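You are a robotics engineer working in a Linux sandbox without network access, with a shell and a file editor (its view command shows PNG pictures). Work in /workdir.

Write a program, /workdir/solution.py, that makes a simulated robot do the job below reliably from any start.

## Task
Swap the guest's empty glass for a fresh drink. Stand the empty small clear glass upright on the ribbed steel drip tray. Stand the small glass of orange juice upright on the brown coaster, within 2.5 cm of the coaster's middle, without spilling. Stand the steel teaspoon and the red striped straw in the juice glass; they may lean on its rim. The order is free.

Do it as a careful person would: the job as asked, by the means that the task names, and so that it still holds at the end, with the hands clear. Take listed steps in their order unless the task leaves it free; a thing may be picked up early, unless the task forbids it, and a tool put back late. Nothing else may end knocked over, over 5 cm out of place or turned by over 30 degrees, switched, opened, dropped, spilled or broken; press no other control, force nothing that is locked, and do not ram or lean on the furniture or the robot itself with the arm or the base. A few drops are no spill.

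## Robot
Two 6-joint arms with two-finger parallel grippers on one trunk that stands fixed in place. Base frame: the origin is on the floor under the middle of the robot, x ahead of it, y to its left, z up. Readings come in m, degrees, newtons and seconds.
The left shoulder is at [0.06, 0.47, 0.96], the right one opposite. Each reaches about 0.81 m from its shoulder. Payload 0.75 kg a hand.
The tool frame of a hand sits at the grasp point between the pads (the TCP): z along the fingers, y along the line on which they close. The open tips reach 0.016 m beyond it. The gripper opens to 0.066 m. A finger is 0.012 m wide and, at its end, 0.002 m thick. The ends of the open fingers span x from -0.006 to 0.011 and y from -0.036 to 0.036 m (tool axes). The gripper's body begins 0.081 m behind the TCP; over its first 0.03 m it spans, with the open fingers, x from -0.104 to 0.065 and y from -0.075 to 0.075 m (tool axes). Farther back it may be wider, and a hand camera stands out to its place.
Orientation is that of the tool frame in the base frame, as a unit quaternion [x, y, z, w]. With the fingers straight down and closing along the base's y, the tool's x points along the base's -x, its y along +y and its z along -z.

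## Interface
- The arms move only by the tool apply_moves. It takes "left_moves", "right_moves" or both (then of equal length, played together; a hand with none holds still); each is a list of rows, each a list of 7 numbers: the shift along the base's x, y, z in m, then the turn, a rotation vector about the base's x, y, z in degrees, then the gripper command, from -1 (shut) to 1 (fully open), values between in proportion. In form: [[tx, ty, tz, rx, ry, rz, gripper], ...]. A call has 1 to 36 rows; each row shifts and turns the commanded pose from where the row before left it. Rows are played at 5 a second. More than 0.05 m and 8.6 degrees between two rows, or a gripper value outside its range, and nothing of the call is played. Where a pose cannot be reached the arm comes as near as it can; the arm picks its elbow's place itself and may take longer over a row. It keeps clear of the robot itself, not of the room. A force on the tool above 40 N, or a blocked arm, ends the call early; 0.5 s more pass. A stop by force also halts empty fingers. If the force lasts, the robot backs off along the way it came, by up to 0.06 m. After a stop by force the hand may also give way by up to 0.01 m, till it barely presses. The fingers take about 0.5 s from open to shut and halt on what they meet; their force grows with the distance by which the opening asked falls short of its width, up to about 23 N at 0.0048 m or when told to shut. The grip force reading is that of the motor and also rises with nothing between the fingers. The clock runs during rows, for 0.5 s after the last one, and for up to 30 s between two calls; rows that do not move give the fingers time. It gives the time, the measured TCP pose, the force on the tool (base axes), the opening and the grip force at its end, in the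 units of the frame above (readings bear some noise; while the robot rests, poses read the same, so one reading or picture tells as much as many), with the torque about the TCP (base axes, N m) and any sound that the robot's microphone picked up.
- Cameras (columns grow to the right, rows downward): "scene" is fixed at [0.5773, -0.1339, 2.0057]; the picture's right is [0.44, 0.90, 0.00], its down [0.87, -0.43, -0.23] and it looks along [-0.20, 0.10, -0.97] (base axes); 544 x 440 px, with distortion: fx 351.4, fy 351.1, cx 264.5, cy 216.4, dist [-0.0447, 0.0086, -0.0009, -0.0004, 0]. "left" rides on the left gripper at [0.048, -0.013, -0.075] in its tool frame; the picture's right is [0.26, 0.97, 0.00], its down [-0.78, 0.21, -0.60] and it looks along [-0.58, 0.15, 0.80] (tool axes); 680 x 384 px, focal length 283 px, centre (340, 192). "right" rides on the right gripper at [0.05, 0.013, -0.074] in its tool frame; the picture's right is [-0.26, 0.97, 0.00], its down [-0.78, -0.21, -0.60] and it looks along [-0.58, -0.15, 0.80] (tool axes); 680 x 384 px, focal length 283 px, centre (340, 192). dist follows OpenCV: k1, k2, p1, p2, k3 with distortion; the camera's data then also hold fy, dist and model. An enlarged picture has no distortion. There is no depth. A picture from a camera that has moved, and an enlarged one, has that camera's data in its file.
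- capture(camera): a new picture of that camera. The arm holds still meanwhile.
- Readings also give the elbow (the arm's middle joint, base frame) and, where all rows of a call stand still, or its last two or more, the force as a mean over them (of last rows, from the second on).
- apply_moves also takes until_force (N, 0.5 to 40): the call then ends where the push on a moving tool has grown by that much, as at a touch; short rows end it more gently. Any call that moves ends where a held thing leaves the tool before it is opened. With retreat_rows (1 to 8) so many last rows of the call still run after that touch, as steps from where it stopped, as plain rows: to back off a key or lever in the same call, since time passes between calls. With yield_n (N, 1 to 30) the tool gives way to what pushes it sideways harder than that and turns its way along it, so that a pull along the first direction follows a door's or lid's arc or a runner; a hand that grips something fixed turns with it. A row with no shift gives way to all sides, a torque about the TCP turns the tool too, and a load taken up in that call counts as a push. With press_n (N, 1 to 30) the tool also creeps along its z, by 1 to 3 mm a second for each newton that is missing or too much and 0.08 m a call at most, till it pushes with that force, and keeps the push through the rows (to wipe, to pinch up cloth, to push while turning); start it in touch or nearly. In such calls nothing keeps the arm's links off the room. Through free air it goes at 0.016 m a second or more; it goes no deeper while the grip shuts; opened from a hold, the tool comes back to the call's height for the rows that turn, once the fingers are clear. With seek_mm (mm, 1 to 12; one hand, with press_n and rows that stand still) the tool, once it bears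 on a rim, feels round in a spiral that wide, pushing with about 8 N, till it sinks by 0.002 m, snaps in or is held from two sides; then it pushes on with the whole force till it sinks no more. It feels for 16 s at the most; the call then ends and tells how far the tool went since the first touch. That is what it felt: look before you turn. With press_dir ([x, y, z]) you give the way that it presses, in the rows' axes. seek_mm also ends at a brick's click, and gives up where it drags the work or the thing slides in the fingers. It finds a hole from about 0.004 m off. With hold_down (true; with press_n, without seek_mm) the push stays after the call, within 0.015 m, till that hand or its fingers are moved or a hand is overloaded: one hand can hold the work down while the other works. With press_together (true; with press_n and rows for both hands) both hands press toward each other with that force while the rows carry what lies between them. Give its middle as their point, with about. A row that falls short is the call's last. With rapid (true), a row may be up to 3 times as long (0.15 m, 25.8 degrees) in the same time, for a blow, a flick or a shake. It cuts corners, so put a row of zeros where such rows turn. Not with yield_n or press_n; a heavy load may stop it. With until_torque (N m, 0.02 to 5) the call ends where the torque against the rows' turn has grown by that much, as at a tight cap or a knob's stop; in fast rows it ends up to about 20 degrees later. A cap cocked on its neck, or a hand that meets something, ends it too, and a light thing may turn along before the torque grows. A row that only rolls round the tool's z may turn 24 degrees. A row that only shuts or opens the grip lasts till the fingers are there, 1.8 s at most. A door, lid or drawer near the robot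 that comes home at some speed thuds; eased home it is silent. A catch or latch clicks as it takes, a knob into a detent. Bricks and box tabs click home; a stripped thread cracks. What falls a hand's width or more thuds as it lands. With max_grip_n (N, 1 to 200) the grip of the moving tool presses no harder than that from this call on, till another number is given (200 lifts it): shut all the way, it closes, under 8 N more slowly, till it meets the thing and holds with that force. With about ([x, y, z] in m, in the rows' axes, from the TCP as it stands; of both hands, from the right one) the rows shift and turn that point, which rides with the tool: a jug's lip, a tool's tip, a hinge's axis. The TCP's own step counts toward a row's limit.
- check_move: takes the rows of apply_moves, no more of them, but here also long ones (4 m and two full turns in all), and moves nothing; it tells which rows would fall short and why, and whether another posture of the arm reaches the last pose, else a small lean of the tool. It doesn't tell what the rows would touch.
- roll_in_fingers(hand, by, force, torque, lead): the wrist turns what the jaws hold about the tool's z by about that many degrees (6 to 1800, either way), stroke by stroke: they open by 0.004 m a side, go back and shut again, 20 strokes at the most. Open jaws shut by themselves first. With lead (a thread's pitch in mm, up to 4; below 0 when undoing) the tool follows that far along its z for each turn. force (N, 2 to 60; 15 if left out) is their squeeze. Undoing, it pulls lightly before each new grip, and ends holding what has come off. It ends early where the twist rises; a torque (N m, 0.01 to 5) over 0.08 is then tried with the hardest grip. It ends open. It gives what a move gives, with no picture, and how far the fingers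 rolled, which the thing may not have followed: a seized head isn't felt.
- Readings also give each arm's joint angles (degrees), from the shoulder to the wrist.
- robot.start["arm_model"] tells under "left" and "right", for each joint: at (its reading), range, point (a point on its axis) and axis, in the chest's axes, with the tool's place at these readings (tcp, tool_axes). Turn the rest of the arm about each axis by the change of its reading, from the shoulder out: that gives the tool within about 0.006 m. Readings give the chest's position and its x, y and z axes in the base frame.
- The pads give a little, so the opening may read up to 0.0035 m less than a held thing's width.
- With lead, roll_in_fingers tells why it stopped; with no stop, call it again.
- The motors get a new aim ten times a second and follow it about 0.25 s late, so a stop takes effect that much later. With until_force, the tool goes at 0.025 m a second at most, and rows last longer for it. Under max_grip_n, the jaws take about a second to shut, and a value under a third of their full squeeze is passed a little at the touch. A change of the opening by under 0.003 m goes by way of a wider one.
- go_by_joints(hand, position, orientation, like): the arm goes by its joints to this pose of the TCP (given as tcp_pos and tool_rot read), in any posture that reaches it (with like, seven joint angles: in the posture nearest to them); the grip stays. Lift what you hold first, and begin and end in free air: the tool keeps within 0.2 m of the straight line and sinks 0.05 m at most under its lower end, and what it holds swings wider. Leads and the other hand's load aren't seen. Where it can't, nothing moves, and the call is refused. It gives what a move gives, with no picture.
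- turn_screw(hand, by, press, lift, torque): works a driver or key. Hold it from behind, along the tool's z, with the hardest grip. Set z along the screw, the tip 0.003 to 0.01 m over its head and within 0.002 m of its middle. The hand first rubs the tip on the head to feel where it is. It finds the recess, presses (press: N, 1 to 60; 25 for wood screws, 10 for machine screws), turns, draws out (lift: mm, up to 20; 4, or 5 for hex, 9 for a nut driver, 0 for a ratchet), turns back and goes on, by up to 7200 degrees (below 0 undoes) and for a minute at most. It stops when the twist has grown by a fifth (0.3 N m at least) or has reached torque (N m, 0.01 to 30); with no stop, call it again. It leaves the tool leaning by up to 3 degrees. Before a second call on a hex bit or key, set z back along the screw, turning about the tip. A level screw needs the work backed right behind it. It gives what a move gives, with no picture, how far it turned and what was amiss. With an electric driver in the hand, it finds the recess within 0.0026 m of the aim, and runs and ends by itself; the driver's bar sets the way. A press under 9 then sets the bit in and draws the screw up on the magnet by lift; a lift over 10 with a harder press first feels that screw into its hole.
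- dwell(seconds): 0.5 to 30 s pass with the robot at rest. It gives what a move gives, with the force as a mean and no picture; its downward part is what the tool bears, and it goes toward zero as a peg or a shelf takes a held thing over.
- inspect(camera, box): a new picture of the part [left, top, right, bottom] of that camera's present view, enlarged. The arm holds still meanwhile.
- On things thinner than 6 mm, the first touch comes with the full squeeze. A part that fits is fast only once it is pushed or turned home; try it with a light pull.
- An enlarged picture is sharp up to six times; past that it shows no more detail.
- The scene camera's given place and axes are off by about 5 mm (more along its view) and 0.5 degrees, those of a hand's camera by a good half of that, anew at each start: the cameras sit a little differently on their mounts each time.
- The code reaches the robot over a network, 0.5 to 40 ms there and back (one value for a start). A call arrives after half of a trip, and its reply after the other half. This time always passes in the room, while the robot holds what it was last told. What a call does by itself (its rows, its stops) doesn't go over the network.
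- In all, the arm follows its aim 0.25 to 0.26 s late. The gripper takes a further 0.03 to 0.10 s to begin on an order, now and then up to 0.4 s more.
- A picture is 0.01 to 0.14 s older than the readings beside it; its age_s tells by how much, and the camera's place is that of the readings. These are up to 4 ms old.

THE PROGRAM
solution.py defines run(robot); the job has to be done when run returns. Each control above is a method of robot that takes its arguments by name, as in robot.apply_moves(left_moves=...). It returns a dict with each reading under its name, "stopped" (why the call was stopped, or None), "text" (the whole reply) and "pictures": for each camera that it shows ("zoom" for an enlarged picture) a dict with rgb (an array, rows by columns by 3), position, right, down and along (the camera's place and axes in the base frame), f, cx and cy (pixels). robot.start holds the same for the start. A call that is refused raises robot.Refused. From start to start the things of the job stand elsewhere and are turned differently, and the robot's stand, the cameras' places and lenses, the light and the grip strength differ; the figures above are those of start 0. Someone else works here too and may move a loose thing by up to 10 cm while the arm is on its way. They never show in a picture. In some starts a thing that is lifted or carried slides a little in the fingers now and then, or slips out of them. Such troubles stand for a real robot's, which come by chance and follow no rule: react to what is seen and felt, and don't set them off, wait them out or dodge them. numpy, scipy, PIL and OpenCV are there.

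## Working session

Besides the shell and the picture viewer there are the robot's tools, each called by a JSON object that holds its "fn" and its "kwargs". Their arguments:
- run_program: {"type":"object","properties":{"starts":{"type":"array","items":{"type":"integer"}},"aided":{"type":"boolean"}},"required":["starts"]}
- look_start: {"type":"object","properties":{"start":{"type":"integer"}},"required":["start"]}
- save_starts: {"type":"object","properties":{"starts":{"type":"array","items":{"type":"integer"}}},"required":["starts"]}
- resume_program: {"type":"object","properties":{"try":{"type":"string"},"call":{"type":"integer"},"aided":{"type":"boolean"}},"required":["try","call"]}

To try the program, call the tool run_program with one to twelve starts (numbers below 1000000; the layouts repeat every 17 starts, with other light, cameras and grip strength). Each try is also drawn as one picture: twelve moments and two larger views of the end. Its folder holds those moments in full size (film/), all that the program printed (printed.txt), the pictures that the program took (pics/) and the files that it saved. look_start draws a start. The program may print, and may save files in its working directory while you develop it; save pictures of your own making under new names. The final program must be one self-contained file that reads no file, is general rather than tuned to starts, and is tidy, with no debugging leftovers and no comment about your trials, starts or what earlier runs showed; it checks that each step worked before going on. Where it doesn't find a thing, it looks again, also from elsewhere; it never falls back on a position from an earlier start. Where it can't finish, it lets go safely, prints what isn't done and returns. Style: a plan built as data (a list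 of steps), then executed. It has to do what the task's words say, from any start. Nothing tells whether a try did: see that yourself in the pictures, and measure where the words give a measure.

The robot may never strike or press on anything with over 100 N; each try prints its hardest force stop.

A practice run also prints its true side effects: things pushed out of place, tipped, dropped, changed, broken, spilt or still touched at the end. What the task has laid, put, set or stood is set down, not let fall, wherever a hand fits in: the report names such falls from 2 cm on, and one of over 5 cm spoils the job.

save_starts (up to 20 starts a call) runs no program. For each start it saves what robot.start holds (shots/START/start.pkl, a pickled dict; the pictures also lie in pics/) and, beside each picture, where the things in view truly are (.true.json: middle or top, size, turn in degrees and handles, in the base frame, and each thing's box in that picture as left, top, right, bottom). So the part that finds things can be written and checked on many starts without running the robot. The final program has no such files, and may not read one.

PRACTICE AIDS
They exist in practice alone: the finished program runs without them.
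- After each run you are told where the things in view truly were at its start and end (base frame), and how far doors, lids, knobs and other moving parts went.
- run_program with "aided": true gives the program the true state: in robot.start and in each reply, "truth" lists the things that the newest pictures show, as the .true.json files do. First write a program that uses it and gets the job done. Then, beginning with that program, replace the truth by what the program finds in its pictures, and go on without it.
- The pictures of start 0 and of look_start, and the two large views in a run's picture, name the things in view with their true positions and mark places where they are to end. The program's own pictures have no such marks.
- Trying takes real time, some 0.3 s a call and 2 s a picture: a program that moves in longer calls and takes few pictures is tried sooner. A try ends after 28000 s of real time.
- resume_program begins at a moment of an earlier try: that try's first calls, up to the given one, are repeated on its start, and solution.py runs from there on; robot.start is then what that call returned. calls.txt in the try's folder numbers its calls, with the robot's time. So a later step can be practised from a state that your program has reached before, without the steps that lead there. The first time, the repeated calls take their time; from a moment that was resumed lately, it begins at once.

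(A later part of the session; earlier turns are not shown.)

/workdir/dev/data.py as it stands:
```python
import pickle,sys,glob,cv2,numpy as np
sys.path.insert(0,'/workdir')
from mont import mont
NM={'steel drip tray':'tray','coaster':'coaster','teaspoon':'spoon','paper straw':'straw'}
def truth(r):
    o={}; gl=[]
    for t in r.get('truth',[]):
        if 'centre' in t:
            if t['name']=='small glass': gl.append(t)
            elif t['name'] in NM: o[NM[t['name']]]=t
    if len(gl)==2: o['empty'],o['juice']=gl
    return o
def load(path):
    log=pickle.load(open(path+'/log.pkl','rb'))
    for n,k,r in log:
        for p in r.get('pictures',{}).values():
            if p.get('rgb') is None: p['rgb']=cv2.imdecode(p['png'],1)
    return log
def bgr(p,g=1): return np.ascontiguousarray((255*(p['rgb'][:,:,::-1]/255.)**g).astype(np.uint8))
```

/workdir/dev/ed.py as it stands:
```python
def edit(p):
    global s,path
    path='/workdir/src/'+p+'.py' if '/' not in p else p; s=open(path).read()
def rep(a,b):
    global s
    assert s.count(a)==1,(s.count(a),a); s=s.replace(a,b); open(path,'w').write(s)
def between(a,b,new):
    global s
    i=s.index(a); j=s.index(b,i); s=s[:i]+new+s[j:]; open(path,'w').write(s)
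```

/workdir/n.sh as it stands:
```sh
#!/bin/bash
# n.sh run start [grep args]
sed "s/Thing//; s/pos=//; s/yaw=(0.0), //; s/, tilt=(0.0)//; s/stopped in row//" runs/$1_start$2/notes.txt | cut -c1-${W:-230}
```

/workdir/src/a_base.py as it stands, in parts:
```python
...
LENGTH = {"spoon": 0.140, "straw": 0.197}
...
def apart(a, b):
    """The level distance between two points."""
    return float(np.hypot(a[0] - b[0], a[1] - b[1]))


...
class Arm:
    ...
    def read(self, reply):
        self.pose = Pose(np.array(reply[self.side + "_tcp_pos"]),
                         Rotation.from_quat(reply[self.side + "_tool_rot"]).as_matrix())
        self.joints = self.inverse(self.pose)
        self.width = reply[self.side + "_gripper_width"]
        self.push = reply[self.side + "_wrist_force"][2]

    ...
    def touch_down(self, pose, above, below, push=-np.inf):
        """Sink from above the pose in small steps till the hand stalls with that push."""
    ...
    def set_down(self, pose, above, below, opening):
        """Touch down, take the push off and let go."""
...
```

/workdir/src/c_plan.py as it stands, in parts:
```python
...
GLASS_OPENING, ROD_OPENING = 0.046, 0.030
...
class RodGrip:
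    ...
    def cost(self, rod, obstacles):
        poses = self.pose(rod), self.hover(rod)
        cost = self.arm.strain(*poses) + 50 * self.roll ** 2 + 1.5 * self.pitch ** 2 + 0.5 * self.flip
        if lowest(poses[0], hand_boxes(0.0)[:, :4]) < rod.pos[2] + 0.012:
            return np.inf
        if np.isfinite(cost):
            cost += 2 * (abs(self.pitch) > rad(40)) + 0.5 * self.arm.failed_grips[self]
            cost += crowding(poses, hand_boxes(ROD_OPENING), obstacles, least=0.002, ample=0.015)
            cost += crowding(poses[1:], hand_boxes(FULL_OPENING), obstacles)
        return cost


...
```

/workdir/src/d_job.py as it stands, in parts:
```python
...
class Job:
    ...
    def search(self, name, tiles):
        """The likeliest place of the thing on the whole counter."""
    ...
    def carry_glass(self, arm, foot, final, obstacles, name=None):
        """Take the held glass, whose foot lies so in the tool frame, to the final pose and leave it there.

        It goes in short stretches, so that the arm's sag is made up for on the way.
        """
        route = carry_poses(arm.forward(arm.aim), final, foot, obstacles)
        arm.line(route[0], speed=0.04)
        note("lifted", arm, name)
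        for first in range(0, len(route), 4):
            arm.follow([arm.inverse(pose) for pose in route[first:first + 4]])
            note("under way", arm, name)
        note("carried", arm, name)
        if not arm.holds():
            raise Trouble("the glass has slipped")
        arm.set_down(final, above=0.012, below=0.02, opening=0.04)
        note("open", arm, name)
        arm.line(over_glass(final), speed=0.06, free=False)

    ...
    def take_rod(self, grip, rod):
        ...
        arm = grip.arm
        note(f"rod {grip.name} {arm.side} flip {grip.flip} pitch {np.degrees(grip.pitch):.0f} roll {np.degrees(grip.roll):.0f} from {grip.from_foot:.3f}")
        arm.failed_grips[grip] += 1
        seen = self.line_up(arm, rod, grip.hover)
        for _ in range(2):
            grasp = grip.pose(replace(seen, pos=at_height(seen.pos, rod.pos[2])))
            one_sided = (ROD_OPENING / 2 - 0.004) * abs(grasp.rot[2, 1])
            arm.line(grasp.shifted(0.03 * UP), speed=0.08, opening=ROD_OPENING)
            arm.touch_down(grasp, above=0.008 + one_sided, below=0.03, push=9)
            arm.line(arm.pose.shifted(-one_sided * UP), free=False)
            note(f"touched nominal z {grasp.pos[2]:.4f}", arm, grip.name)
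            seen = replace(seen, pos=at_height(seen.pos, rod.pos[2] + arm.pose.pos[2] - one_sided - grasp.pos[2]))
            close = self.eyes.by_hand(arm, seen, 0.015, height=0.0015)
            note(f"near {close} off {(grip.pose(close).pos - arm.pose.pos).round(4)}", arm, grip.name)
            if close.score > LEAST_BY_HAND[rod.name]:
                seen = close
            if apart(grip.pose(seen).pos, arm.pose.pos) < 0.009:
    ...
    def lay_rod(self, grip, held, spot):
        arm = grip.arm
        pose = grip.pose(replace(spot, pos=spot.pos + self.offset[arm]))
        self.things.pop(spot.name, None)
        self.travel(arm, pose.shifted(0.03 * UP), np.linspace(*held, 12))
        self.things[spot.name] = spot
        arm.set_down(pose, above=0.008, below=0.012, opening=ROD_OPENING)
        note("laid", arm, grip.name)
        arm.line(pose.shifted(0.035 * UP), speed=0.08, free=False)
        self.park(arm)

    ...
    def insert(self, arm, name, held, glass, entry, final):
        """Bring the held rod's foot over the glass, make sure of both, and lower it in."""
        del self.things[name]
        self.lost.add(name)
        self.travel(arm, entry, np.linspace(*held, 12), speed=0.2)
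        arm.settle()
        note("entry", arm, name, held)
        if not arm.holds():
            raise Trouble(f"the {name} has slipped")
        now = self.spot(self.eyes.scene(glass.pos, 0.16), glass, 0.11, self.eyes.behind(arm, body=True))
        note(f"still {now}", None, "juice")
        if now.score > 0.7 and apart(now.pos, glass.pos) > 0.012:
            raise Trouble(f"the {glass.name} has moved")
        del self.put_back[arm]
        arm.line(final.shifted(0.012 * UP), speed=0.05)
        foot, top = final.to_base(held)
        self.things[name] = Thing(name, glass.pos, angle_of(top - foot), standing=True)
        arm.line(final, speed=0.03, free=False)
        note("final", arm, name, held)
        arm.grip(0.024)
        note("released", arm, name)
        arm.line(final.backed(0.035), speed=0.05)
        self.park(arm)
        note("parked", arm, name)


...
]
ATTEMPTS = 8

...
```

```bash
cd /workdir; python3 - <<'EOF'
exec(open('/workdir/dev/vis.py').read())
log=load('runs/014_start96')
for i in list(range(129,140))+list(range(149,157)):
    n,k,r=log[i]
    if n=='apply_moves':
        m=np.array(k.get('right_moves'))
        print(i,len(m),(m[:,:3].sum(0)*1e3).round(1),round(m[-1,6],2),r['right_tcp_pos'],r['right_wrist_force'],r['right_gripper_width'],r['right_joint angles'],r['stopped'])
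EOF
grep -h -B0 "still" runs/01[1-4]_start*/notes.txt | python3 -c "
import sys,re
import numpy as np
for l in sys.stdin: pass
"
python3 - <<'EOF'
import re,glob,numpy as np
rows=[]
for d in sorted(glob.glob('/workdir/runs/01[1-4]_start*')):
    last=None
    for l in open(d+'/notes.txt'):
        m=re.search(r"(look|still) Thing\('juice', pos=\(\[([^\]]*)\]\).*score=([\d.]+)",l)
        if not m: continue
        p=np.array(eval('['+m[2]+']'))
        if m[1]=='look': last=p
        else: rows.append((round(1e3*np.hypot(*(p-last)[:2])),float(m[3]),d[14:]))
print(len(rows)); print([r for r in sorted(rows) if r[0]>6]); print(np.percentile([r[1] for r in rows if r[0]<=6],[0,10,50,90]))
EOF
```

```text
129 6 [13.8 79.3  9.6] -0.09 [0.5897, -0.0392, 0.9427] [-23.5, -13.9, -3.0] 0.0301 [31.7, 49.8, 0.0, 45.0, 34.1, 52.3, -61.4] None
130 2 [ -1.2  -0.2 -23.9] -0.09 [0.5915, -0.0394, 0.93] [12.4, 4.0, 13.7] 0.0303 [31.7, 50.1, 0.0, 47.0, 35.1, 49.9, -62.8] None
131 2 [-0.9  1.  -3.3] -0.09 [0.5915, -0.0395, 0.93] [11.4, 3.5, 15.9] 0.0302 [31.6, 49.9, 0.0, 47.5, 35.3, 49.5, -63.2] None
132 2 [-0.8  0.9 -3.5] -0.09 [0.5916, -0.0394, 0.9301] [-15.7, -13.2, 9.8] 0.0302 [31.6, 49.9, 0.0, 47.5, 35.4, 49.4, -63.3] None
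133 2 [ 0.1  1.5 -0.8] -0.09 [0.5918, -0.0389, 0.9301] [-20.8, -16.8, 9.0] 0.0302 [31.7, 50.0, 0.0, 47.3, 35.4, 49.4, -63.6] None
134 1 [-2.3  0.3 -9.9] -0.09 [0.5919, -0.0388, 0.9299] [10.8, -0.8, 19.9] 0.0303 [31.6, 49.8, 0.0, 47.8, 35.8, 48.8, -63.9] None
135 1 [-0.1 -0.1 -4. ] -0.09 [0.5923, -0.0387, 0.9299] [8.6, -3.6, 23.6] 0.0305 [31.6, 49.7, 0.0, 48.1, 36.2, 48.5, -64.3] None
136 1 [ 2.3 -0.6 11.3] -0.09 [0.5923, -0.0389, 0.93] [-0.9, -6.8, 15.6] 0.0305 [31.6, 49.6, 0.0, 48.3, 36.3, 48.3, -64.3] None
138 2 [0. 0. 0.] -1.0 [0.5927, -0.038, 0.9294] [13.0, 8.2, 1.1] 0.0195 [31.7, 49.7, 0.0, 48.4, 36.2, 47.9, -64.3] stopped in row 1 (right hand): the force on the tool passed its limit at 40 N (the readings are from after the stop); the commanded pose is now the measured one
139 2 [0. 0. 0.] -0.09 [0.5942, -0.0394, 0.9303] [11.3, 7.1, 2.7] 0.0298 [31.5, 49.6, 0.0, 48.4, 36.5, 47.8, -64.3] None
149 5 [19.9 73.3  4.6] -0.09 [0.5923, -0.0351, 0.942] [-24.2, -17.6, -3.5] 0.0302 [36.2, 50.9, 0.0, 39.6, 13.0, 54.0, -45.6] None
150 2 [ -1.1   0.4 -21.4] -0.09 [0.5938, -0.0335, 0.9277] [11.7, 6.1, 15.1] 0.03 [36.4, 52.1, 0.0, 40.0, 12.8, 52.6, -45.1] None
151 1 [-0.5 -0.  -4. ] -0.09 [0.5939, -0.0335, 0.9279] [5.6, 1.9, 10.8] 0.03 [36.2, 51.9, 0.0, 40.3, 13.4, 52.3, -45.8] None
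152 1 [-0.1 -0.1 -4. ] -0.09 [0.594, -0.0335, 0.9278] [13.7, 8.2, 16.0] 0.03 [36.2, 51.7, 0.0, 40.8, 13.5, 51.7, -45.9] None
153 1 [ 0.9 -0.   5.4] -0.09 [0.594, -0.0337, 0.9278] [15.5, 9.0, 14.1] 0.03 [36.2, 51.4, 0.0, 41.5, 13.7, 51.2, -46.0] None
155 2 [0. 0. 0.] -1.0 [0.5937, -0.0331, 0.9242] [6.9, 4.8, 6.9] 0.0019 [36.2, 51.4, 0.0, 42.3, 13.9, 50.3, -46.0] None
156 3 [ 0.9  0.9 27.5] -1.0 [0.5941, -0.0326, 0.9458] [-24.5, -19.5, -4.9] 0.0018 [36.3, 52.5, 0.0, 35.7, 12.7, 56.6, -44.6] None
86
[(7, 0.804, '012_start65'), (9, 0.637, '013_start82'), (11, 0.639, '013_start83'), (12, 0.607, '014_start106'), (15, 0.627, '012_start72'), (16, 0.734, '014_start96'), (16, 0.756, '014_start96'), (16, 0.828, '014_start96'), (23, 0.594, '012_start62'), (25, 0.599, '014_start103'), (26, 0.612, '013_start80'), (35, 0.521, '012_start78'), (47, 0.522, '013_start73'), (50, 0.529, '014_start112'), (61, 0.542, '014_start112'), (65, 0.499, '011_start56'), (75, 0.499, '012_start65'), (76, 0.536, '012_start66'), (81, 0.549, '013_start95'), (84, 0.579, '013_start95'), (90, 0.496, '014_start97'), (97, 0.586, '012_start69'), (105, 0.547, '012_start64'), (134, 0.526, '014_start104'), (148, 0.535, '012_start64')]
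[0.653 0.855 1.496 1.966]
```

```bash
cd /workdir; W=230 ./n.sh 014 103 | grep -v "look ('\(tray\|straw\|empty\|coaster\)\|under way\|before shut" | sed -n '14,62p'
```

```text
[58 99s c50] shut tcp [0.459, -0.03, 0.981] miss [1, 0, 0] w 6.1 | true [0.431, -0.069, 0.944] yaw -160.0 tilt 4 z [0.898, 0.991]
[59 101s c50] lifted tcp [0.46, -0.025, 1.001] miss [1, -2, -13] w 5.7 | true [0.434, -0.062, 0.962] yaw -161.0 tilt 6 z [0.914, 1.009]
[64 107s c50] carried tcp [0.491, 0.167, 1.015] miss [0, 0, 0] w 5.6 | true [0.458, 0.147, 0.969] yaw 177.0 tilt 5 z [0.923, 1.015]
[70 112s c50] open tcp [0.493, 0.167, 0.996] miss [0, 0, 0] w 40.1 | true [0.462, 0.145, 0.949] yaw 178.0 tilt 0 z [0.906, 0.991]
[75 118s c51] look ('juice', ([0.463, 0.143, 0.906]), score=2.385, tilt=(0.0, 0.0, 0.0)) | true [0.462, 0.145, 0.949] yaw 178.0 tilt 0 z [0.906, 0.991]
[78 118s c51] look ('spoon', ([ 0.597, -0.107,  0.9  ]), yaw=(-2.635), score=1.618, tilt=(0.0, 0.0, 0.0)) | true [0.596, -0.103, 0.907] yaw -151.0 tilt 0 z [0.9, 0.914]
[78 118s c56] direct inf relayed 3.2 ('spoon', ([ 0.445, -0.07 ,  0.9  ]), yaw=(-1.178), score=0.0, tilt=(0.0, 0.0, 0.0))
[78 118s c56] rod spoon right flip True pitch -35 roll 0 from 0.077
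[80 130s c60] hand ('spoon', ([ 0.592, -0.105,  0.900]), yaw=(-2.606), score=0.657, tilt=((-0.002), (0.024), 0.0)) tcp [0.529, -0.145, 0.946] miss [-2, -2, -7] w 66.0 | true [0.596, -0.103, 0.907] yaw -151.0 tilt 0 z [0.9, 0.914]
[87 139s c60] touched nominal z 0.916 tcp [0.594, -0.105, 0.914] miss [0, 0, 0] w 29.8 | true [0.596, -0.103, 0.907] yaw -151.0 tilt 0 z [0.9, 0.914]
[88 139s c62] near ('spoon', ([ 0.596 , -0.099,  0.899]), yaw=(-2.626), score=0.524, tilt=((-0.066), (0.068), 0.0)) off [0.001 0.005 0.001] tcp [0.594, -0.105, 0.914] miss [0, 0, 0] w 29.8 | true [0.596, -0.103, 0.907] yaw -151.0 
[89 143s c62] shut tcp [0.595, -0.106, 0.914] miss [2, -1, 0] w 5.0 | true [0.597, -0.104, 0.907] yaw -151.0 tilt 2 z [0.899, 0.915]
[90 145s c62] lifted tcp [0.592, -0.105, 0.936] miss [0, 0, -10] w 5.0 | true [0.594, -0.103, 0.929] yaw -151.0 tilt 2 z [0.921, 0.938] | mine [0.595, -0.103, 0.928] yaw -149 el -7 footz 0.936
[98 156s c62] laid tcp [0.44, -0.066, 0.914] miss [0, 0, 0] w 29.9 | true [0.441, -0.062, 0.907] yaw -70.0 tilt 5 z [0.899, 0.915]
[103 162s c63] look ('juice', ([0.463, 0.143, 0.906]), score=2.393, tilt=(0.0, 0.0, 0.0)) | true [0.462, 0.145, 0.949] yaw 178.0 tilt 0 z [0.906, 0.991]
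[106 162s c64] look ('spoon', ([ 0.443, -0.066,  0.9  ]), yaw=(-1.247), score=1.639, tilt=(0.0, 0.0, 0.0)) | true [0.441, -0.062, 0.907] yaw -70.0 tilt 5 z [0.899, 0.915]
[109 169s c67] hand ('juice', ([0.471, 0.145, 0.918]), yaw=(-6.081e-05), score=0.927, tilt=((-0.050), (0.076), 0.0)) tcp [0.463, 0.13, 1.106] miss [1, 0, -7] w 65.8 | true [0.462, 0.145, 0.949] yaw 178.0 tilt 0 z [0.906, 0.991]
[111 172s c69] hand ('juice', ([0.470, 0.134, 0.914]), yaw=(-0.000), score=0.833, tilt=((0.007), (0.069), 0.0)) tcp [0.468, 0.115, 1.122] miss [1, -1, -2] w 65.8 | true [0.462, 0.145, 0.949] yaw 178.0 tilt 0 z [0.906, 0.991]
[113 175s c72] hand ('juice', ([0.470, 0.124, 0.905]), yaw=(-0.000), score=0.818, tilt=((0.055), (0.073), 0.0)) tcp [0.468, 0.111, 1.122] miss [1, 0, 0] w 65.8 | true [0.462, 0.145, 0.949] yaw 178.0 tilt 0 z [0.906, 0.991]
[113 175s c72] TROUBLE the juice has moved | true [0.441, -0.062, 0.907] yaw -70.0 tilt 5 z [0.899, 0.915]
[117 184s c73] look ('juice', ([0.463, 0.143, 0.906]), score=2.391, tilt=(0.0, 0.0, 0.0)) | true [0.462, 0.145, 0.949] yaw 178.0 tilt 0 z [0.906, 0.991]
[120 184s c74] look ('spoon', ([ 0.443, -0.066,  0.9  ]), yaw=(-1.247), score=1.631, tilt=(0.0, 0.0, 0.0)) | true [0.441, -0.062, 0.907] yaw -70.0 tilt 5 z [0.899, 0.915]
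[123 190s c77] hand ('juice', ([0.472, 0.145, 0.918]), yaw=(-0.000), score=0.932, tilt=((-0.048), (0.081), 0.0)) tcp [0.464, 0.13, 1.106] miss [2, 0, -7] w 65.8 | true [0.462, 0.145, 0.949] yaw 178.0 tilt 0 z [0.906, 0.991]
[125 194s c79] hand ('juice', ([0.470, 0.134, 0.913 ]), yaw=(0.000), score=0.826, tilt=((0.010), (0.069), 0.0)) tcp [0.469, 0.115, 1.121] miss [1, -1, -3] w 65.8 | true [0.462, 0.145, 0.949] yaw 178.0 tilt 0 z [0.906, 0.991]
[127 197s c82] hand ('juice', ([0.469, 0.124, 0.906]), yaw=(0.000), score=0.848, tilt=((0.056), (0.068), 0.0)) tcp [0.467, 0.111, 1.124] miss [0, 1, 3] w 65.8 | true [0.462, 0.145, 0.949] yaw 178.0 tilt 0 z [0.906, 0.991]
[128 200s c82] rod spoon left flip False pitch 30 roll 0 from 0.096
[130 207s c85] hand ('spoon', ([ 0.442, -0.057,  0.899]), yaw=(-1.191), score=0.536, tilt=((6.601e-05), (-0.014), 0.0)) tcp [0.423, -0.014, 0.952] miss [-4, 3, -4] w 65.8 | true [0.441, -0.062, 0.907] yaw -70.0 tilt 5 z [0.899, 0.
[132 210s c88] hand ('spoon', ([ 0.439, -0.049,  0.901]), yaw=(-1.190), score=0.610, tilt=((-0.015), (-0.006), 0.0)) tcp [0.416, 0.007, 0.949] miss [0, -1, -5] w 65.8 | true [0.441, -0.062, 0.907] yaw -70.0 tilt 5 z [0.899, 0.915]
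[132 210s c88] TROUBLE the spoon has moved | true [0.441, -0.062, 0.907] yaw -70.0 tilt 5 z [0.899, 0.915]
[136 219s c88] look ('juice', ([0.463, 0.143, 0.906]), score=2.394, tilt=(0.0, 0.0, 0.0)) | true [0.462, 0.145, 0.949] yaw 178.0 tilt 0 z [0.906, 0.991]
[139 219s c89] look ('spoon', ([ 0.443, -0.066,  0.9  ]), yaw=(-1.247), score=1.625, tilt=(0.0, 0.0, 0.0)) | true [0.441, -0.062, 0.907] yaw -70.0 tilt 5 z [0.899, 0.915]
[142 226s c92] hand ('juice', ([0.467, 0.144, 0.917 ]), yaw=(-0.000), score=0.805, tilt=((-0.039), (0.056), 0.0)) tcp [0.475, 0.099, 1.106] miss [2, -1, -7] w 65.8 | true [0.462, 0.145, 0.949] yaw 178.0 tilt 0 z [0.906, 0.991]
[144 229s c95] hand ('juice', ([0.469, 0.134, 0.913]), yaw=(1.648e-05), score=0.830, tilt=((0.011), (0.064), 0.0)) tcp [0.467, 0.115, 1.12] miss [2, -1, -3] w 65.8 | true [0.462, 0.145, 0.949] yaw 178.0 tilt 0 z [0.906, 0.991]
[146 232s c97] hand ('juice', ([0.468, 0.127, 0.905]), yaw=(-7.123e-05), score=0.804, tilt=((0.044), (0.058), 0.0)) tcp [0.465, 0.113, 1.12] miss [-1, 1, -1] w 65.8 | true [0.462, 0.145, 0.949] yaw 178.0 tilt 0 z [0.906, 0.991]
[146 232s c97] rod spoon left flip False pitch 30 roll 7 from 0.096
[148 241s c100] hand ('spoon', ([ 0.441, -0.057,  0.896]), yaw=(-1.177), score=0.496, tilt=((0.016), (-0.032), 0.0)) tcp [0.418, -0.014, 0.955] miss [-4, 1, -1] w 65.8 | true [0.441, -0.062, 0.907] yaw -70.0 tilt 5 z [0.899, 0.915
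[150 245s c102] hand ('spoon', ([ 0.439, -0.047,  0.901]), yaw=(-1.165), score=0.574, tilt=((-0.003), (0.000), 0.0)) tcp [0.411, 0.009, 0.948] miss [0, 1, -4] w 65.8 | true [0.441, -0.062, 0.907] yaw -70.0 tilt 5 z [0.899, 0.915]
[152 248s c105] hand ('spoon', ([ 0.439, -0.046,  0.901]), yaw=(-1.179), score=0.565, tilt=((-0.003), (0.000), 0.0)) tcp [0.408, 0.017, 0.957] miss [0, 0, 0] w 65.8 | true [0.441, -0.062, 0.907] yaw -70.0 tilt 5 z [0.899, 0.915]
[159 257s c105] touched nominal z 0.917 tcp [0.426, -0.017, 0.922] miss [0, 0, 1] w 29.8 | true [0.441, -0.062, 0.907] yaw -70.0 tilt 5 z [0.899, 0.915]
[160 257s c108] near ('spoon', ([ 0.439, -0.046,  0.903]), yaw=(-1.174), score=0.661, tilt=((0.015), (-0.000), 0.0)) off [-0.000  0.000 -0.001] tcp [0.426, -0.017, 0.922] miss [0, 0, 1] w 29.8 | true [0.441, -0.062, 0.907] yaw -70
[161 262s c108] shut tcp [0.426, -0.018, 0.923] miss [0, 0, 2] w 0.0 | true [0.44, -0.063, 0.907] yaw -70.0 tilt 6 z [0.899, 0.916]
[162 263s c108] lifted tcp [0.428, -0.016, 0.942] miss [2, 1, -5] w 0.0 | true [0.44, -0.063, 0.907] yaw -70.0 tilt 5 z [0.899, 0.915] | mine [0.441, -0.044, 0.928] yaw -67 el 2 footz 0.926
[162 263s c108] TROUBLE the fingers missed the spoon | true [0.44, -0.063, 0.907] yaw -70.0 tilt 5 z [0.899, 0.915]
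[167 270s c109] look ('juice', ([0.463, 0.143, 0.906]), score=2.393, tilt=(0.0, 0.0, 0.0)) | true [0.462, 0.145, 0.949] yaw 178.0 tilt 0 z [0.906, 0.991]
[170 270s c109] look ('spoon', ([ 0.442, -0.067,  0.9  ]), yaw=(-1.230), score=1.718, tilt=(0.0, 0.0, 0.0)) | true [0.44, -0.063, 0.907] yaw -70.0 tilt 5 z [0.899, 0.915]
[173 276s c112] hand ('juice', ([0.472, 0.147, 0.916]), yaw=(-0.000), score=0.849, tilt=((-0.059), (0.081), 0.0)) tcp [0.464, 0.136, 1.106] miss [1, -1, -7] w 66.0 | true [0.462, 0.145, 0.949] yaw 178.0 tilt 0 z [0.906, 0.991]
[175 279s c115] hand ('juice', ([0.470, 0.136, 0.915]), yaw=(-0.000), score=0.829, tilt=((-0.003), (0.069), 0.0)) tcp [0.469, 0.117, 1.119] miss [1, 0, -3] w 66.0 | true [0.462, 0.145, 0.949] yaw 178.0 tilt 0 z [0.906, 0.991]
[177 282s c117] hand ('juice', ([0.469, 0.125, 0.906]), yaw=(-0.000), score=0.837, tilt=((0.052), (0.067), 0.0)) tcp [0.467, 0.111, 1.121] miss [0, -1, -1] w 66.0 | true [0.462, 0.145, 0.949] yaw 178.0 tilt 0 z [0.906, 0.991]
[178 286s c117] rod spoon left flip False pitch 30 roll 0 from 0.096
```

```bash
cd /workdir; python3 - <<'EOF'
exec(open('/workdir/dev/vis.py').read())
log=load('runs/014_start103')
for i in list(range(152,164)):
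    n,k,r=log[i]
    if n=='apply_moves':
        m=np.array(k.get('left_moves'))
        print(i,len(m),(m[:,:3].sum(0)*1e3).round(1),round(m[-1,6],2),r['left_tcp_pos'],r['left_wrist_force'],r['left_gripper_width'],r['left_joint angles'],r['stopped'],list(r['pictures']))
ims=[]
for i,c in ((160,'zoom'),(159,'left'),(161,'left')):
    p=log[i][2]['pictures'].get(c)
    if p: ims.append(cv2.resize(cv2.imdecode(p['png'],1)[:,:,::-1],(680,384)))
cv2.imwrite('/tmp/a.png',(255*(np.hstack(ims)/255.)**.7).astype(np.uint8))
EOF
W=230 ./n.sh 014 103 | grep -v "look ('\(tray\|straw\|empty\|coaster\)\|under way\|before shut" | sed -n '63,75p'
```

```text
153 3 [ 17.3 -39.2 -22.5] -0.09 [0.4238, -0.0161, 0.9483] [-12.6, 19.5, -4.1] 0.0298 [52.7, 32.3, 0.0, 69.7, 2.1, 47.0, -17.7] None []
154 2 [  0.4   2.1 -26.8] -0.09 [0.4252, -0.0177, 0.9285] [3.3, -4.2, 6.3] 0.0298 [52.7, 34.0, 0.0, 70.5, 2.0, 44.9, -17.7] None []
155 2 [ 1.6  1.1 -1.4] -0.09 [0.4257, -0.0171, 0.9259] [1.6, -3.9, 6.0] 0.0298 [52.6, 34.1, 0.0, 70.9, 2.1, 44.5, -17.9] None []
156 1 [ 0.  -0.1 -3.5] -0.09 [0.4256, -0.017, 0.9233] [2.7, -5.8, 6.6] 0.0298 [52.6, 34.3, 0.0, 71.1, 2.1, 44.1, -18.0] None []
157 1 [-0.1  0.1 -4. ] -0.09 [0.4256, -0.0168, 0.9224] [6.4, -8.1, 13.4] 0.0298 [52.6, 34.2, 0.0, 71.5, 2.1, 43.6, -18.0] None []
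158 1 [-0.1  0.1 -4. ] -0.09 [0.426, -0.0173, 0.9225] [4.3, -5.6, 16.2] 0.0298 [52.6, 34.1, 0.0, 71.8, 2.2, 42.9, -18.1] None []
159 1 [ 0.3 -0.1  6.6] -0.09 [0.4261, -0.0173, 0.9224] [6.1, -8.2, 12.8] 0.0298 [52.5, 34.1, 0.0, 71.9, 2.6, 42.8, -18.6] None []
161 2 [0. 0. 0.] -1.0 [0.4263, -0.0175, 0.9228] [1.0, -1.2, 6.2] 0.0 [52.5, 33.9, 0.0, 72.0, 2.6, 42.6, -18.6] None []
162 3 [ 2.1 -2.6 51.1] -1.0 [0.4276, -0.0165, 0.9423] [-3.1, 2.6, -9.2] 0.0 [52.5, 33.5, 0.0, 68.6, 1.9, 47.4, -17.7] None []
163 2 [0. 0. 0.] -0.09 [0.4276, -0.0173, 0.9439] [-0.6, 0.3, -7.7] 0.0299 [52.5, 33.4, 0.0, 68.4, 2.1, 47.5, -17.7] None []
[180 292s c120] hand ('spoon', ([ 0.439, -0.056,  0.900]), yaw=(-1.180), score=0.515, tilt=((0.008), (-0.023), 0.0)) tcp [0.421, -0.015, 0.952] miss [-3, 2, -4] w 66.0 | true [0.44, -0.063, 0.907] yaw -70.0 tilt 5 z [0.899, 0.915]
[182 296s c124] hand ('spoon', ([ 0.439, -0.052  ,  0.899]), yaw=(-1.181), score=0.592, tilt=((-0.013), (-0.034), 0.0)) tcp [0.412, 0.01, 0.951] miss [0, 0, -5] w 66.0 | true [0.44, -0.063, 0.907] yaw -70.0 tilt 5 z [0.899, 0.915]
[188 305s c124] touched nominal z 0.916 tcp [0.427, -0.024, 0.922] miss [0, 0, 0] w 30.2 | true [0.44, -0.063, 0.907] yaw -70.0 tilt 5 z [0.899, 0.915]
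[189 305s c127] near ('spoon', ([ 0.438, -0.048,  0.905  ]), yaw=(-1.175), score=0.637, tilt=((0.015), (-0.002), 0.0)) off [-0.000  0.005  0.000] tcp [0.427, -0.024, 0.922] miss [0, 0, 0] w 30.2 | true [0.44, -0.063, 0.907] yaw -7
[190 309s c127] shut tcp [0.426, -0.025, 0.921] miss [-1, 0, -1] w 6.8 | true [0.434, -0.065, 0.907] yaw -71.0 tilt 7 z [0.898, 0.916]
[191 310s c127] lifted tcp [0.427, -0.024, 0.94] miss [0, -2, -7] w 6.8 | true [0.436, -0.064, 0.925] yaw -70.0 tilt 7 z [0.914, 0.935] | mine [0.437, -0.049, 0.929] yaw -68 el 2 footz 0.927
[195 321s c127] entry tcp [0.466, 0.108, 1.109] miss [0, -1, 0] w 6.8 | true [0.467, 0.105, 1.066] yaw 88.0 tilt 69 z [0.997, 1.134] | mine [0.466, 0.107, 1.08] yaw 99 el 72 footz 1.014
[196 321s c127] still ('juice', ([0.486, 0.153, 0.906]), score=0.599, tilt=(0.0, 0.0, 0.0)) | true [0.462, 0.145, 0.949] yaw 178.0 tilt 0 z [0.906, 0.991]
[198 324s c127] final tcp [0.466, 0.117, 1.021] miss [-1, 1, 3] w 6.8 | true [0.465, 0.116, 0.978] yaw 88.0 tilt 69 z [0.91, 1.047] | mine [0.466, 0.117, 0.993] yaw 99 el 72 footz 0.926
[199 325s c127] released tcp [0.466, 0.118, 1.019] miss [0, 2, 1] w 23.7 | true [0.465, 0.128, 0.97] yaw 91.0 tilt 55 z [0.908, 1.033]
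[201 331s c127] parked tcp [0.267, 0.644, 1.133] miss [0, 0, 13] w 23.7 | true [0.465, 0.128, 0.97] yaw 91.0 tilt 55 z [0.908, 1.033]
[204 331s c127] look ('juice', ([0.462, 0.143, 0.906]), score=2.034, tilt=(0.0, 0.0, 0.0)) | true [0.462, 0.145, 0.949] yaw 178.0 tilt 0 z [0.906, 0.991]
[207 331s c128] look ('spoon', ([0.462, 0.143, 0.906]), yaw=(-1.588), standing=True, score=0.831, tilt=(0.0, 0.0, 0.0)) | true [0.465, 0.128, 0.97] yaw 91.0 tilt 55 z [0.908, 1.033]
```

View /tmp/a.png

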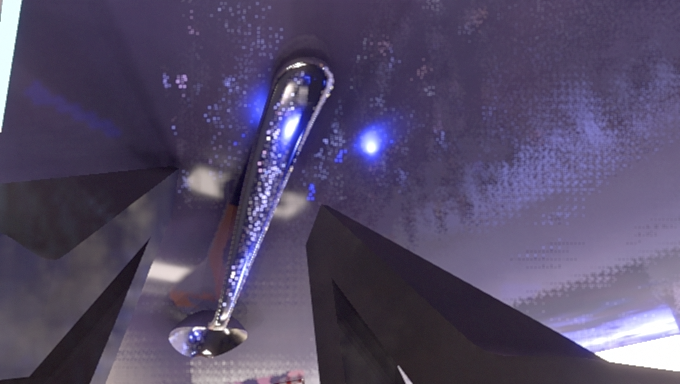

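```bash
cd /workdir; cat > dev/release.py <<'EOF'
exec(open('/workdir/dev/vis.py').read())
G=[];Rr=[]
for d in sorted(sum([glob.glob(f'runs/{r}_start*') for r in sys.argv[1:]],[])):
    log=load(d); notes=open(d+'/notes.txt').read()
    for m in re.finditer(r'\[(\d+) \d+s c\d+\] (open|laid) ',notes):
        i=int(m[1]); a,b=truth(log[i-1][2]),truth(log[i][2])
        side='left' if 'left_moves' in log[i][1] else 'right'; tcp=np.array(log[i][2][side+'_tcp_pos'])
        names=[n for n in (('empty','juice') if m[2]=='open' else LENGTH) if n in a and n in b]
        if not names: continue
        n=min(names,key=lambda n:apart(a[n]['centre'],tcp))
        fall=(a[n]['centre'][2]-b[n]['centre'][2])*1e3
        pushes=[log[k][2][side+'_wrist_force'][2] for k in range(i-4,i) if side+'_wrist_force' in log[k][2]]
        (G if m[2]=='open' else Rr).append((round(fall),a[n]['tilt'],round(max(pushes)),d[5:]))
print(len(G),sorted(G)[-8:],'push',np.percentile([g[2] for g in G],[0,10,50,90,100]))
print(len(Rr),sorted(Rr)[-8:],'push',np.percentile([g[2] for g in Rr],[0,10,50,90,100]))
EOF
python3 dev/release.py 012 013 014; python3 dev/carry.py 014 | awk '{print $1,$2,$13,$15,$17,"|",$21,$23,$25,$26}' | column -c 200
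```

```text
91 [(4, 9, 10, '014_start96'), (4, 10, 11, '012_start66'), (4, 11, 7, '013_start78'), (4, 11, 11, '013_start83'), (4, 11, 12, '013_start83'), (4, 12, 9, '013_start95'), (4, 12, 11, '014_start112'), (4, 13, 12, '012_start78')] push [ 4.  8. 12. 18. 21.]
36 [(1, 37, 10, '013_start95'), (2, 3, 11, '014_start112'), (2, 5, 7, '013_start76'), (2, 10, 16, '014_start104'), (3, 74, 20, '014_start96'), (3, 82, 11, '014_start96'), (4, 12, 6, '013_start73'), (5, 2, 5, '013_start80')] push [ 2.   7.  12.  16.5 20. ]bash: column: command not found
```

```bash
cd /workdir; python3 - <<'EOF'
exec(open('/workdir/dev/ed.py').read())
edit('d_job')
rep("if now.score > 0.7 and apart(now.pos, glass.pos) > 0.012:","if now.score > 0.7 and apart(now.pos, glass.pos) > (0.012 if now.score > 1 else 0.03):")
rep("arm.set_down(final, above=0.012, below=0.02, opening=0.04)","arm.set_down(final, above=0.018, below=0.02, opening=0.04)")
rep("arm.touch_down(grasp, above=0.008 + one_sided, below=0.03, push=9)","arm.touch_down(grasp, above=0.015 + one_sided, below=0.03, push=9)")
rep("arm.set_down(pose, above=0.008, below=0.012, opening=ROD_OPENING)","arm.set_down(pose, above=0.015, below=0.016, opening=ROD_OPENING)")
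rep("ATTEMPTS = 8","ATTEMPTS = 12")
edit('c_plan')
rep("0.5 * self.arm.failed_grips[self]","0.3 * self.arm.failed_grips[self]")
EOF
python3 dev/carry.py 014 | cut -c1-150; cat > dev/moves.py <<'EOF'
exec(open('/workdir/dev/vis.py').read())
for d in sorted(sum([glob.glob(f'runs/{r}_start*') for r in sys.argv[1:]],[])):
    try: log=load(d)
    except Exception as e: continue
    last={}; ev={}
    for i,(n,k,r) in enumerate(log):
        tr=truth(r)
        if 'left_tcp_pos' in r: rd=r
        for name,t in tr.items():
            if name in last and apart(t['centre'],last[name]['centre'])>.006:
                shut=any(rd[s+'_gripper_width']<.02 and np.linalg.norm(np.array(rd[s+'_tcp_pos'])-t['centre'])<.12 for s in ('left','right'))
                if not shut and abs(t['centre'][2]-last[name]['centre'][2])<.003:
                    e=ev.setdefault(name,[]); dist=min(np.linalg.norm(np.array(rd[s+'_tcp_pos'])-last[name]['centre']) for s in ('left','right'))
                    if e and i-e[-1][3]<8: e[-1][1]=t['centre'][:2]; e[-1][3]=i
                    else: e.append([last[name]['centre'][:2],t['centre'][:2],rd['time'],i,round(dist,2)])
            last[name]=t
    for name,es in ev.items():
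        for e in es:
            if apart(e[0],e[1])>.02: print(d[5:],name,e,round(apart(e[0],e[1]),3))
EOF
python3 dev/moves.py 008 009 010 011 012 013 014
```

```text
014_start100 empty left -1 36 grip z 0.986 (foot 0.906) | lifted +22 miss -10 foot 27 t3 | carried +33 miss 0 foot 36 t4 | ends on 11  reach 0.43,-0.0
014_start100 juice right 1 36 grip z 0.979 (foot 0.900) | lifted +23 miss -10 foot 22 t4 | carried +33 miss -1 foot 32 t4 | ends on 6  reach 0.49,-0.1
014_start101 empty left 1 10 grip z 0.982 (foot 0.906) | lifted +25 miss -8 foot 30 t2 | carried +34 miss 0 foot 39 t1 | ends on 11  reach 0.49,0.16->
014_start101 juice left 1 20 grip z 0.978 (foot 0.900) | lifted +28 miss -7 foot 26 t4 | carried +37 miss 2 foot 33 t5 | ends on 6  reach 0.45,0.04->0
014_start102 empty left 1 20 grip z 0.986 (foot 0.906) | lifted +23 miss -11 foot 29 t2 | carried +35 miss 1 foot 42 t3 | ends on 11  reach 0.52,0.17-
014_start102 juice left 1 28 grip z 0.982 (foot 0.900) | lifted +21 miss -12 foot 21 t3 | carried +33 miss 0 foot 33 t4 | ends on 6  reach 0.49,0.05->
014_start103 empty left 1 28 grip z 0.986 (foot 0.906) | lifted +27 miss -5 foot 33 t3 | carried +32 miss -1 foot 39 t3 | ends on 11  reach 0.48,0.18-
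014_start103 juice left 1 44 grip z 0.981 (foot 0.900) | lifted +20 miss -13 foot 14 t6 | carried +34 miss 0 foot 23 t5 | ends on 6  reach 0.46,-0.03-
014_start104 empty left 1 10 grip z 0.992 (foot 0.906) | lifted +30 miss -3 foot 36 t2 | carried +32 miss -1 foot 38 t2 | ends on 11  reach 0.47,0.28-
014_start104 juice left 1 28 grip z 0.987 (foot 0.900) | lifted +23 miss -10 foot 23 t2 | carried +35 miss 2 foot 35 t5 | ends on 6  reach 0.52,0.11->
014_start105 empty left 1 10 grip z 0.980 (foot 0.906) | lifted +31 miss -3 foot 35 t3 | carried +34 miss 0 foot 38 t3 | ends on 11  reach 0.43,0.30->
014_start105 juice left 1 10 grip z 0.977 (foot 0.900) | lifted +26 miss -7 foot 26 t2 | carried +34 miss 1 foot 35 t0 | ends on 6  reach 0.42,0.19->0
014_start106 empty left 1 10 grip z 0.978 (foot 0.906) | lifted +28 miss -5 foot 32 t1 | carried +35 miss 2 foot 34 t2 | ends on 11  reach 0.48,0.18->
014_start106 juice left -1 28 grip z 0.977 (foot 0.900) | lifted +23 miss -12 foot 22 t3 | carried +32 miss -2 foot 31 t4 | ends on 6  reach 0.39,-0.0
014_start112 empty left 1 36 grip z 0.984 (foot 0.906) | lifted +24 miss -10 foot 26 t10 | carried +34 miss 1 foot 35 t10 | ends on 11  reach 0.60,0.1
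014_start112 juice right 1 36 grip z 0.981 (foot 0.900) | lifted +23 miss -5 foot 21 t1 | carried +27 miss -1 foot 26 t1 | ends on 0  reach 0.45,-0.06
014_start112 juice left 1 36 grip z 0.978 (foot 0.900) | lifted +28 miss -6 foot 25 t9 | carried +39 miss 5 foot 35 t9 | ends on 6  reach 0.51,0.03->0
014_start96 empty left 1 20 grip z 0.985 (foot 0.906) | lifted +29 miss -3 foot 23 t5 | carried +32 miss 0 foot 25 t5 | ends on 11  reach 0.48,0.28->0
014_start96 juice left 1 44 grip z 0.980 (foot 0.900) | lifted +21 miss -14 foot 18 t6 | carried +36 miss 1 foot 37 t8 | ends on 6  reach 0.60,0.12->0
014_start96 juice left 1 10 grip z 0.984 (foot 0.906) | lifted +21 miss -6 foot 27 t3 | carried +25 miss -2 foot 31 t2 | ends on 6  reach 0.49,0.27->0
014_start97 empty left 1 10 grip z 0.987 (foot 0.906) | lifted +30 miss -3 foot 32 t3 | carried +33 miss 0 foot 35 t3 | ends on 11  reach 0.40,0.16->0
014_start97 juice left 1 36 grip z 0.978 (foot 0.900) | lifted +16 miss -18 foot 14 t3 | carried +40 miss 6 foot 37 t2 | ends on 6  reach 0.52,0.00->0
014_start98 empty left 1 36 grip z 0.987 (foot 0.906) | lifted +22 miss -11 foot 27 t2 | carried +35 miss 2 foot 39 t3 | ends on 11  reach 0.48,-0.01-
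014_start99 empty left 1 28 grip z 0.982 (foot 0.906) | lifted +24 miss -10 foot 28 t7 | carried +34 miss 0 foot 38 t8 | ends on 11  reach 0.43,-0.00-
014_start99 juice right 1 20 grip z 0.972 (foot 0.900) | lifted +32 miss -3 foot 31 t1 | carried +34 miss -1 foot 33 t1 | ends on 6  reach 0.50,-0.10-
009_start34 spoon [[0.51, -0.19], [0.465, -0.136], 70.1, 64, np.float64(0.04)] 0.07
009_start35 empty [[0.531, 0.03], [0.444, 0.045], 43.0, 49, np.float64(0.09)] 0.088
009_start36 spoon [[0.5, -0.014], [0.447, -0.045], 78.8, 73, np.float64(0.09)] 0.061
009_start41 empty [[0.552, 0.012], [0.546, -0.053], 49.7, 49, np.float64(0.09)] 0.065
009_start45 spoon [[0.477, 0.25], [0.464, 0.219], 260.0, 196, np.float64(0.13)] 0.034
010_start49 spoon [[0.569, -0.286], [0.6, -0.243], 102.7, 75, np.float64(0.08)] 0.053
010_start50 straw [[0.442, 0.111], [0.47, 0.095], 189.2, 126, np.float64(0.1)] 0.032
010_start52 coaster [[0.46, 0.144], [0.445, 0.13], 60.6, 34, np.float64(0.26)] 0.021
010_start55 empty [[0.513, 0.369], [0.539, 0.385], 99.5, 72, np.float64(0.41)] 0.031
010_start61 empty [[0.585, 0.14], [0.621, 0.195], 169.8, 164, np.float64(0.07)] 0.066
011_start61 empty [[0.596, 0.427], [0.596, 0.396], 134.1, 90, np.float64(0.43)] 0.031
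012_start64 spoon [[0.487, -0.323], [0.56, -0.347], 128.8, 82, np.float64(0.09)] 0.077
012_start69 spoon [[0.596, -0.103], [0.532, -0.083], 124.3, 80, np.float64(0.08)] 0.067
012_start70 straw [[0.501, 0.25], [0.488, 0.277], 268.9, 169, np.float64(0.07)] 0.03
013_start73 spoon [[0.541, -0.301], [0.617, -0.274], 136.0, 82, np.float64(0.06)] 0.081
013_start76 spoon [[0.573, -0.197], [0.587, -0.26], 137.6, 80, np.float64(0.06)] 0.065
013_start78 coaster [[0.585, 0.14], [0.623, 0.21], 118.4, 70, np.float64(0.11)] 0.08
013_start78 spoon [[0.64, -0.144], [0.586, -0.187], 242.3, 176, np.float64(0.07)] 0.069
013_start95 spoon [[0.48, -0.027], [0.543, -0.025], 284.4, 195, np.float64(0.09)] 0.063
014_start104 spoon [[0.5, -0.014], [0.512, -0.064], 137.5, 88, np.float64(0.08)] 0.051
014_start112 spoon [[0.48, -0.029], [0.396, -0.042], 219.4, 146, np.float64(0.08)] 0.085
014_start96 spoon [[0.539, -0.075], [0.581, -0.033], 131.1, 83, np.float64(0.09)] 0.059
```

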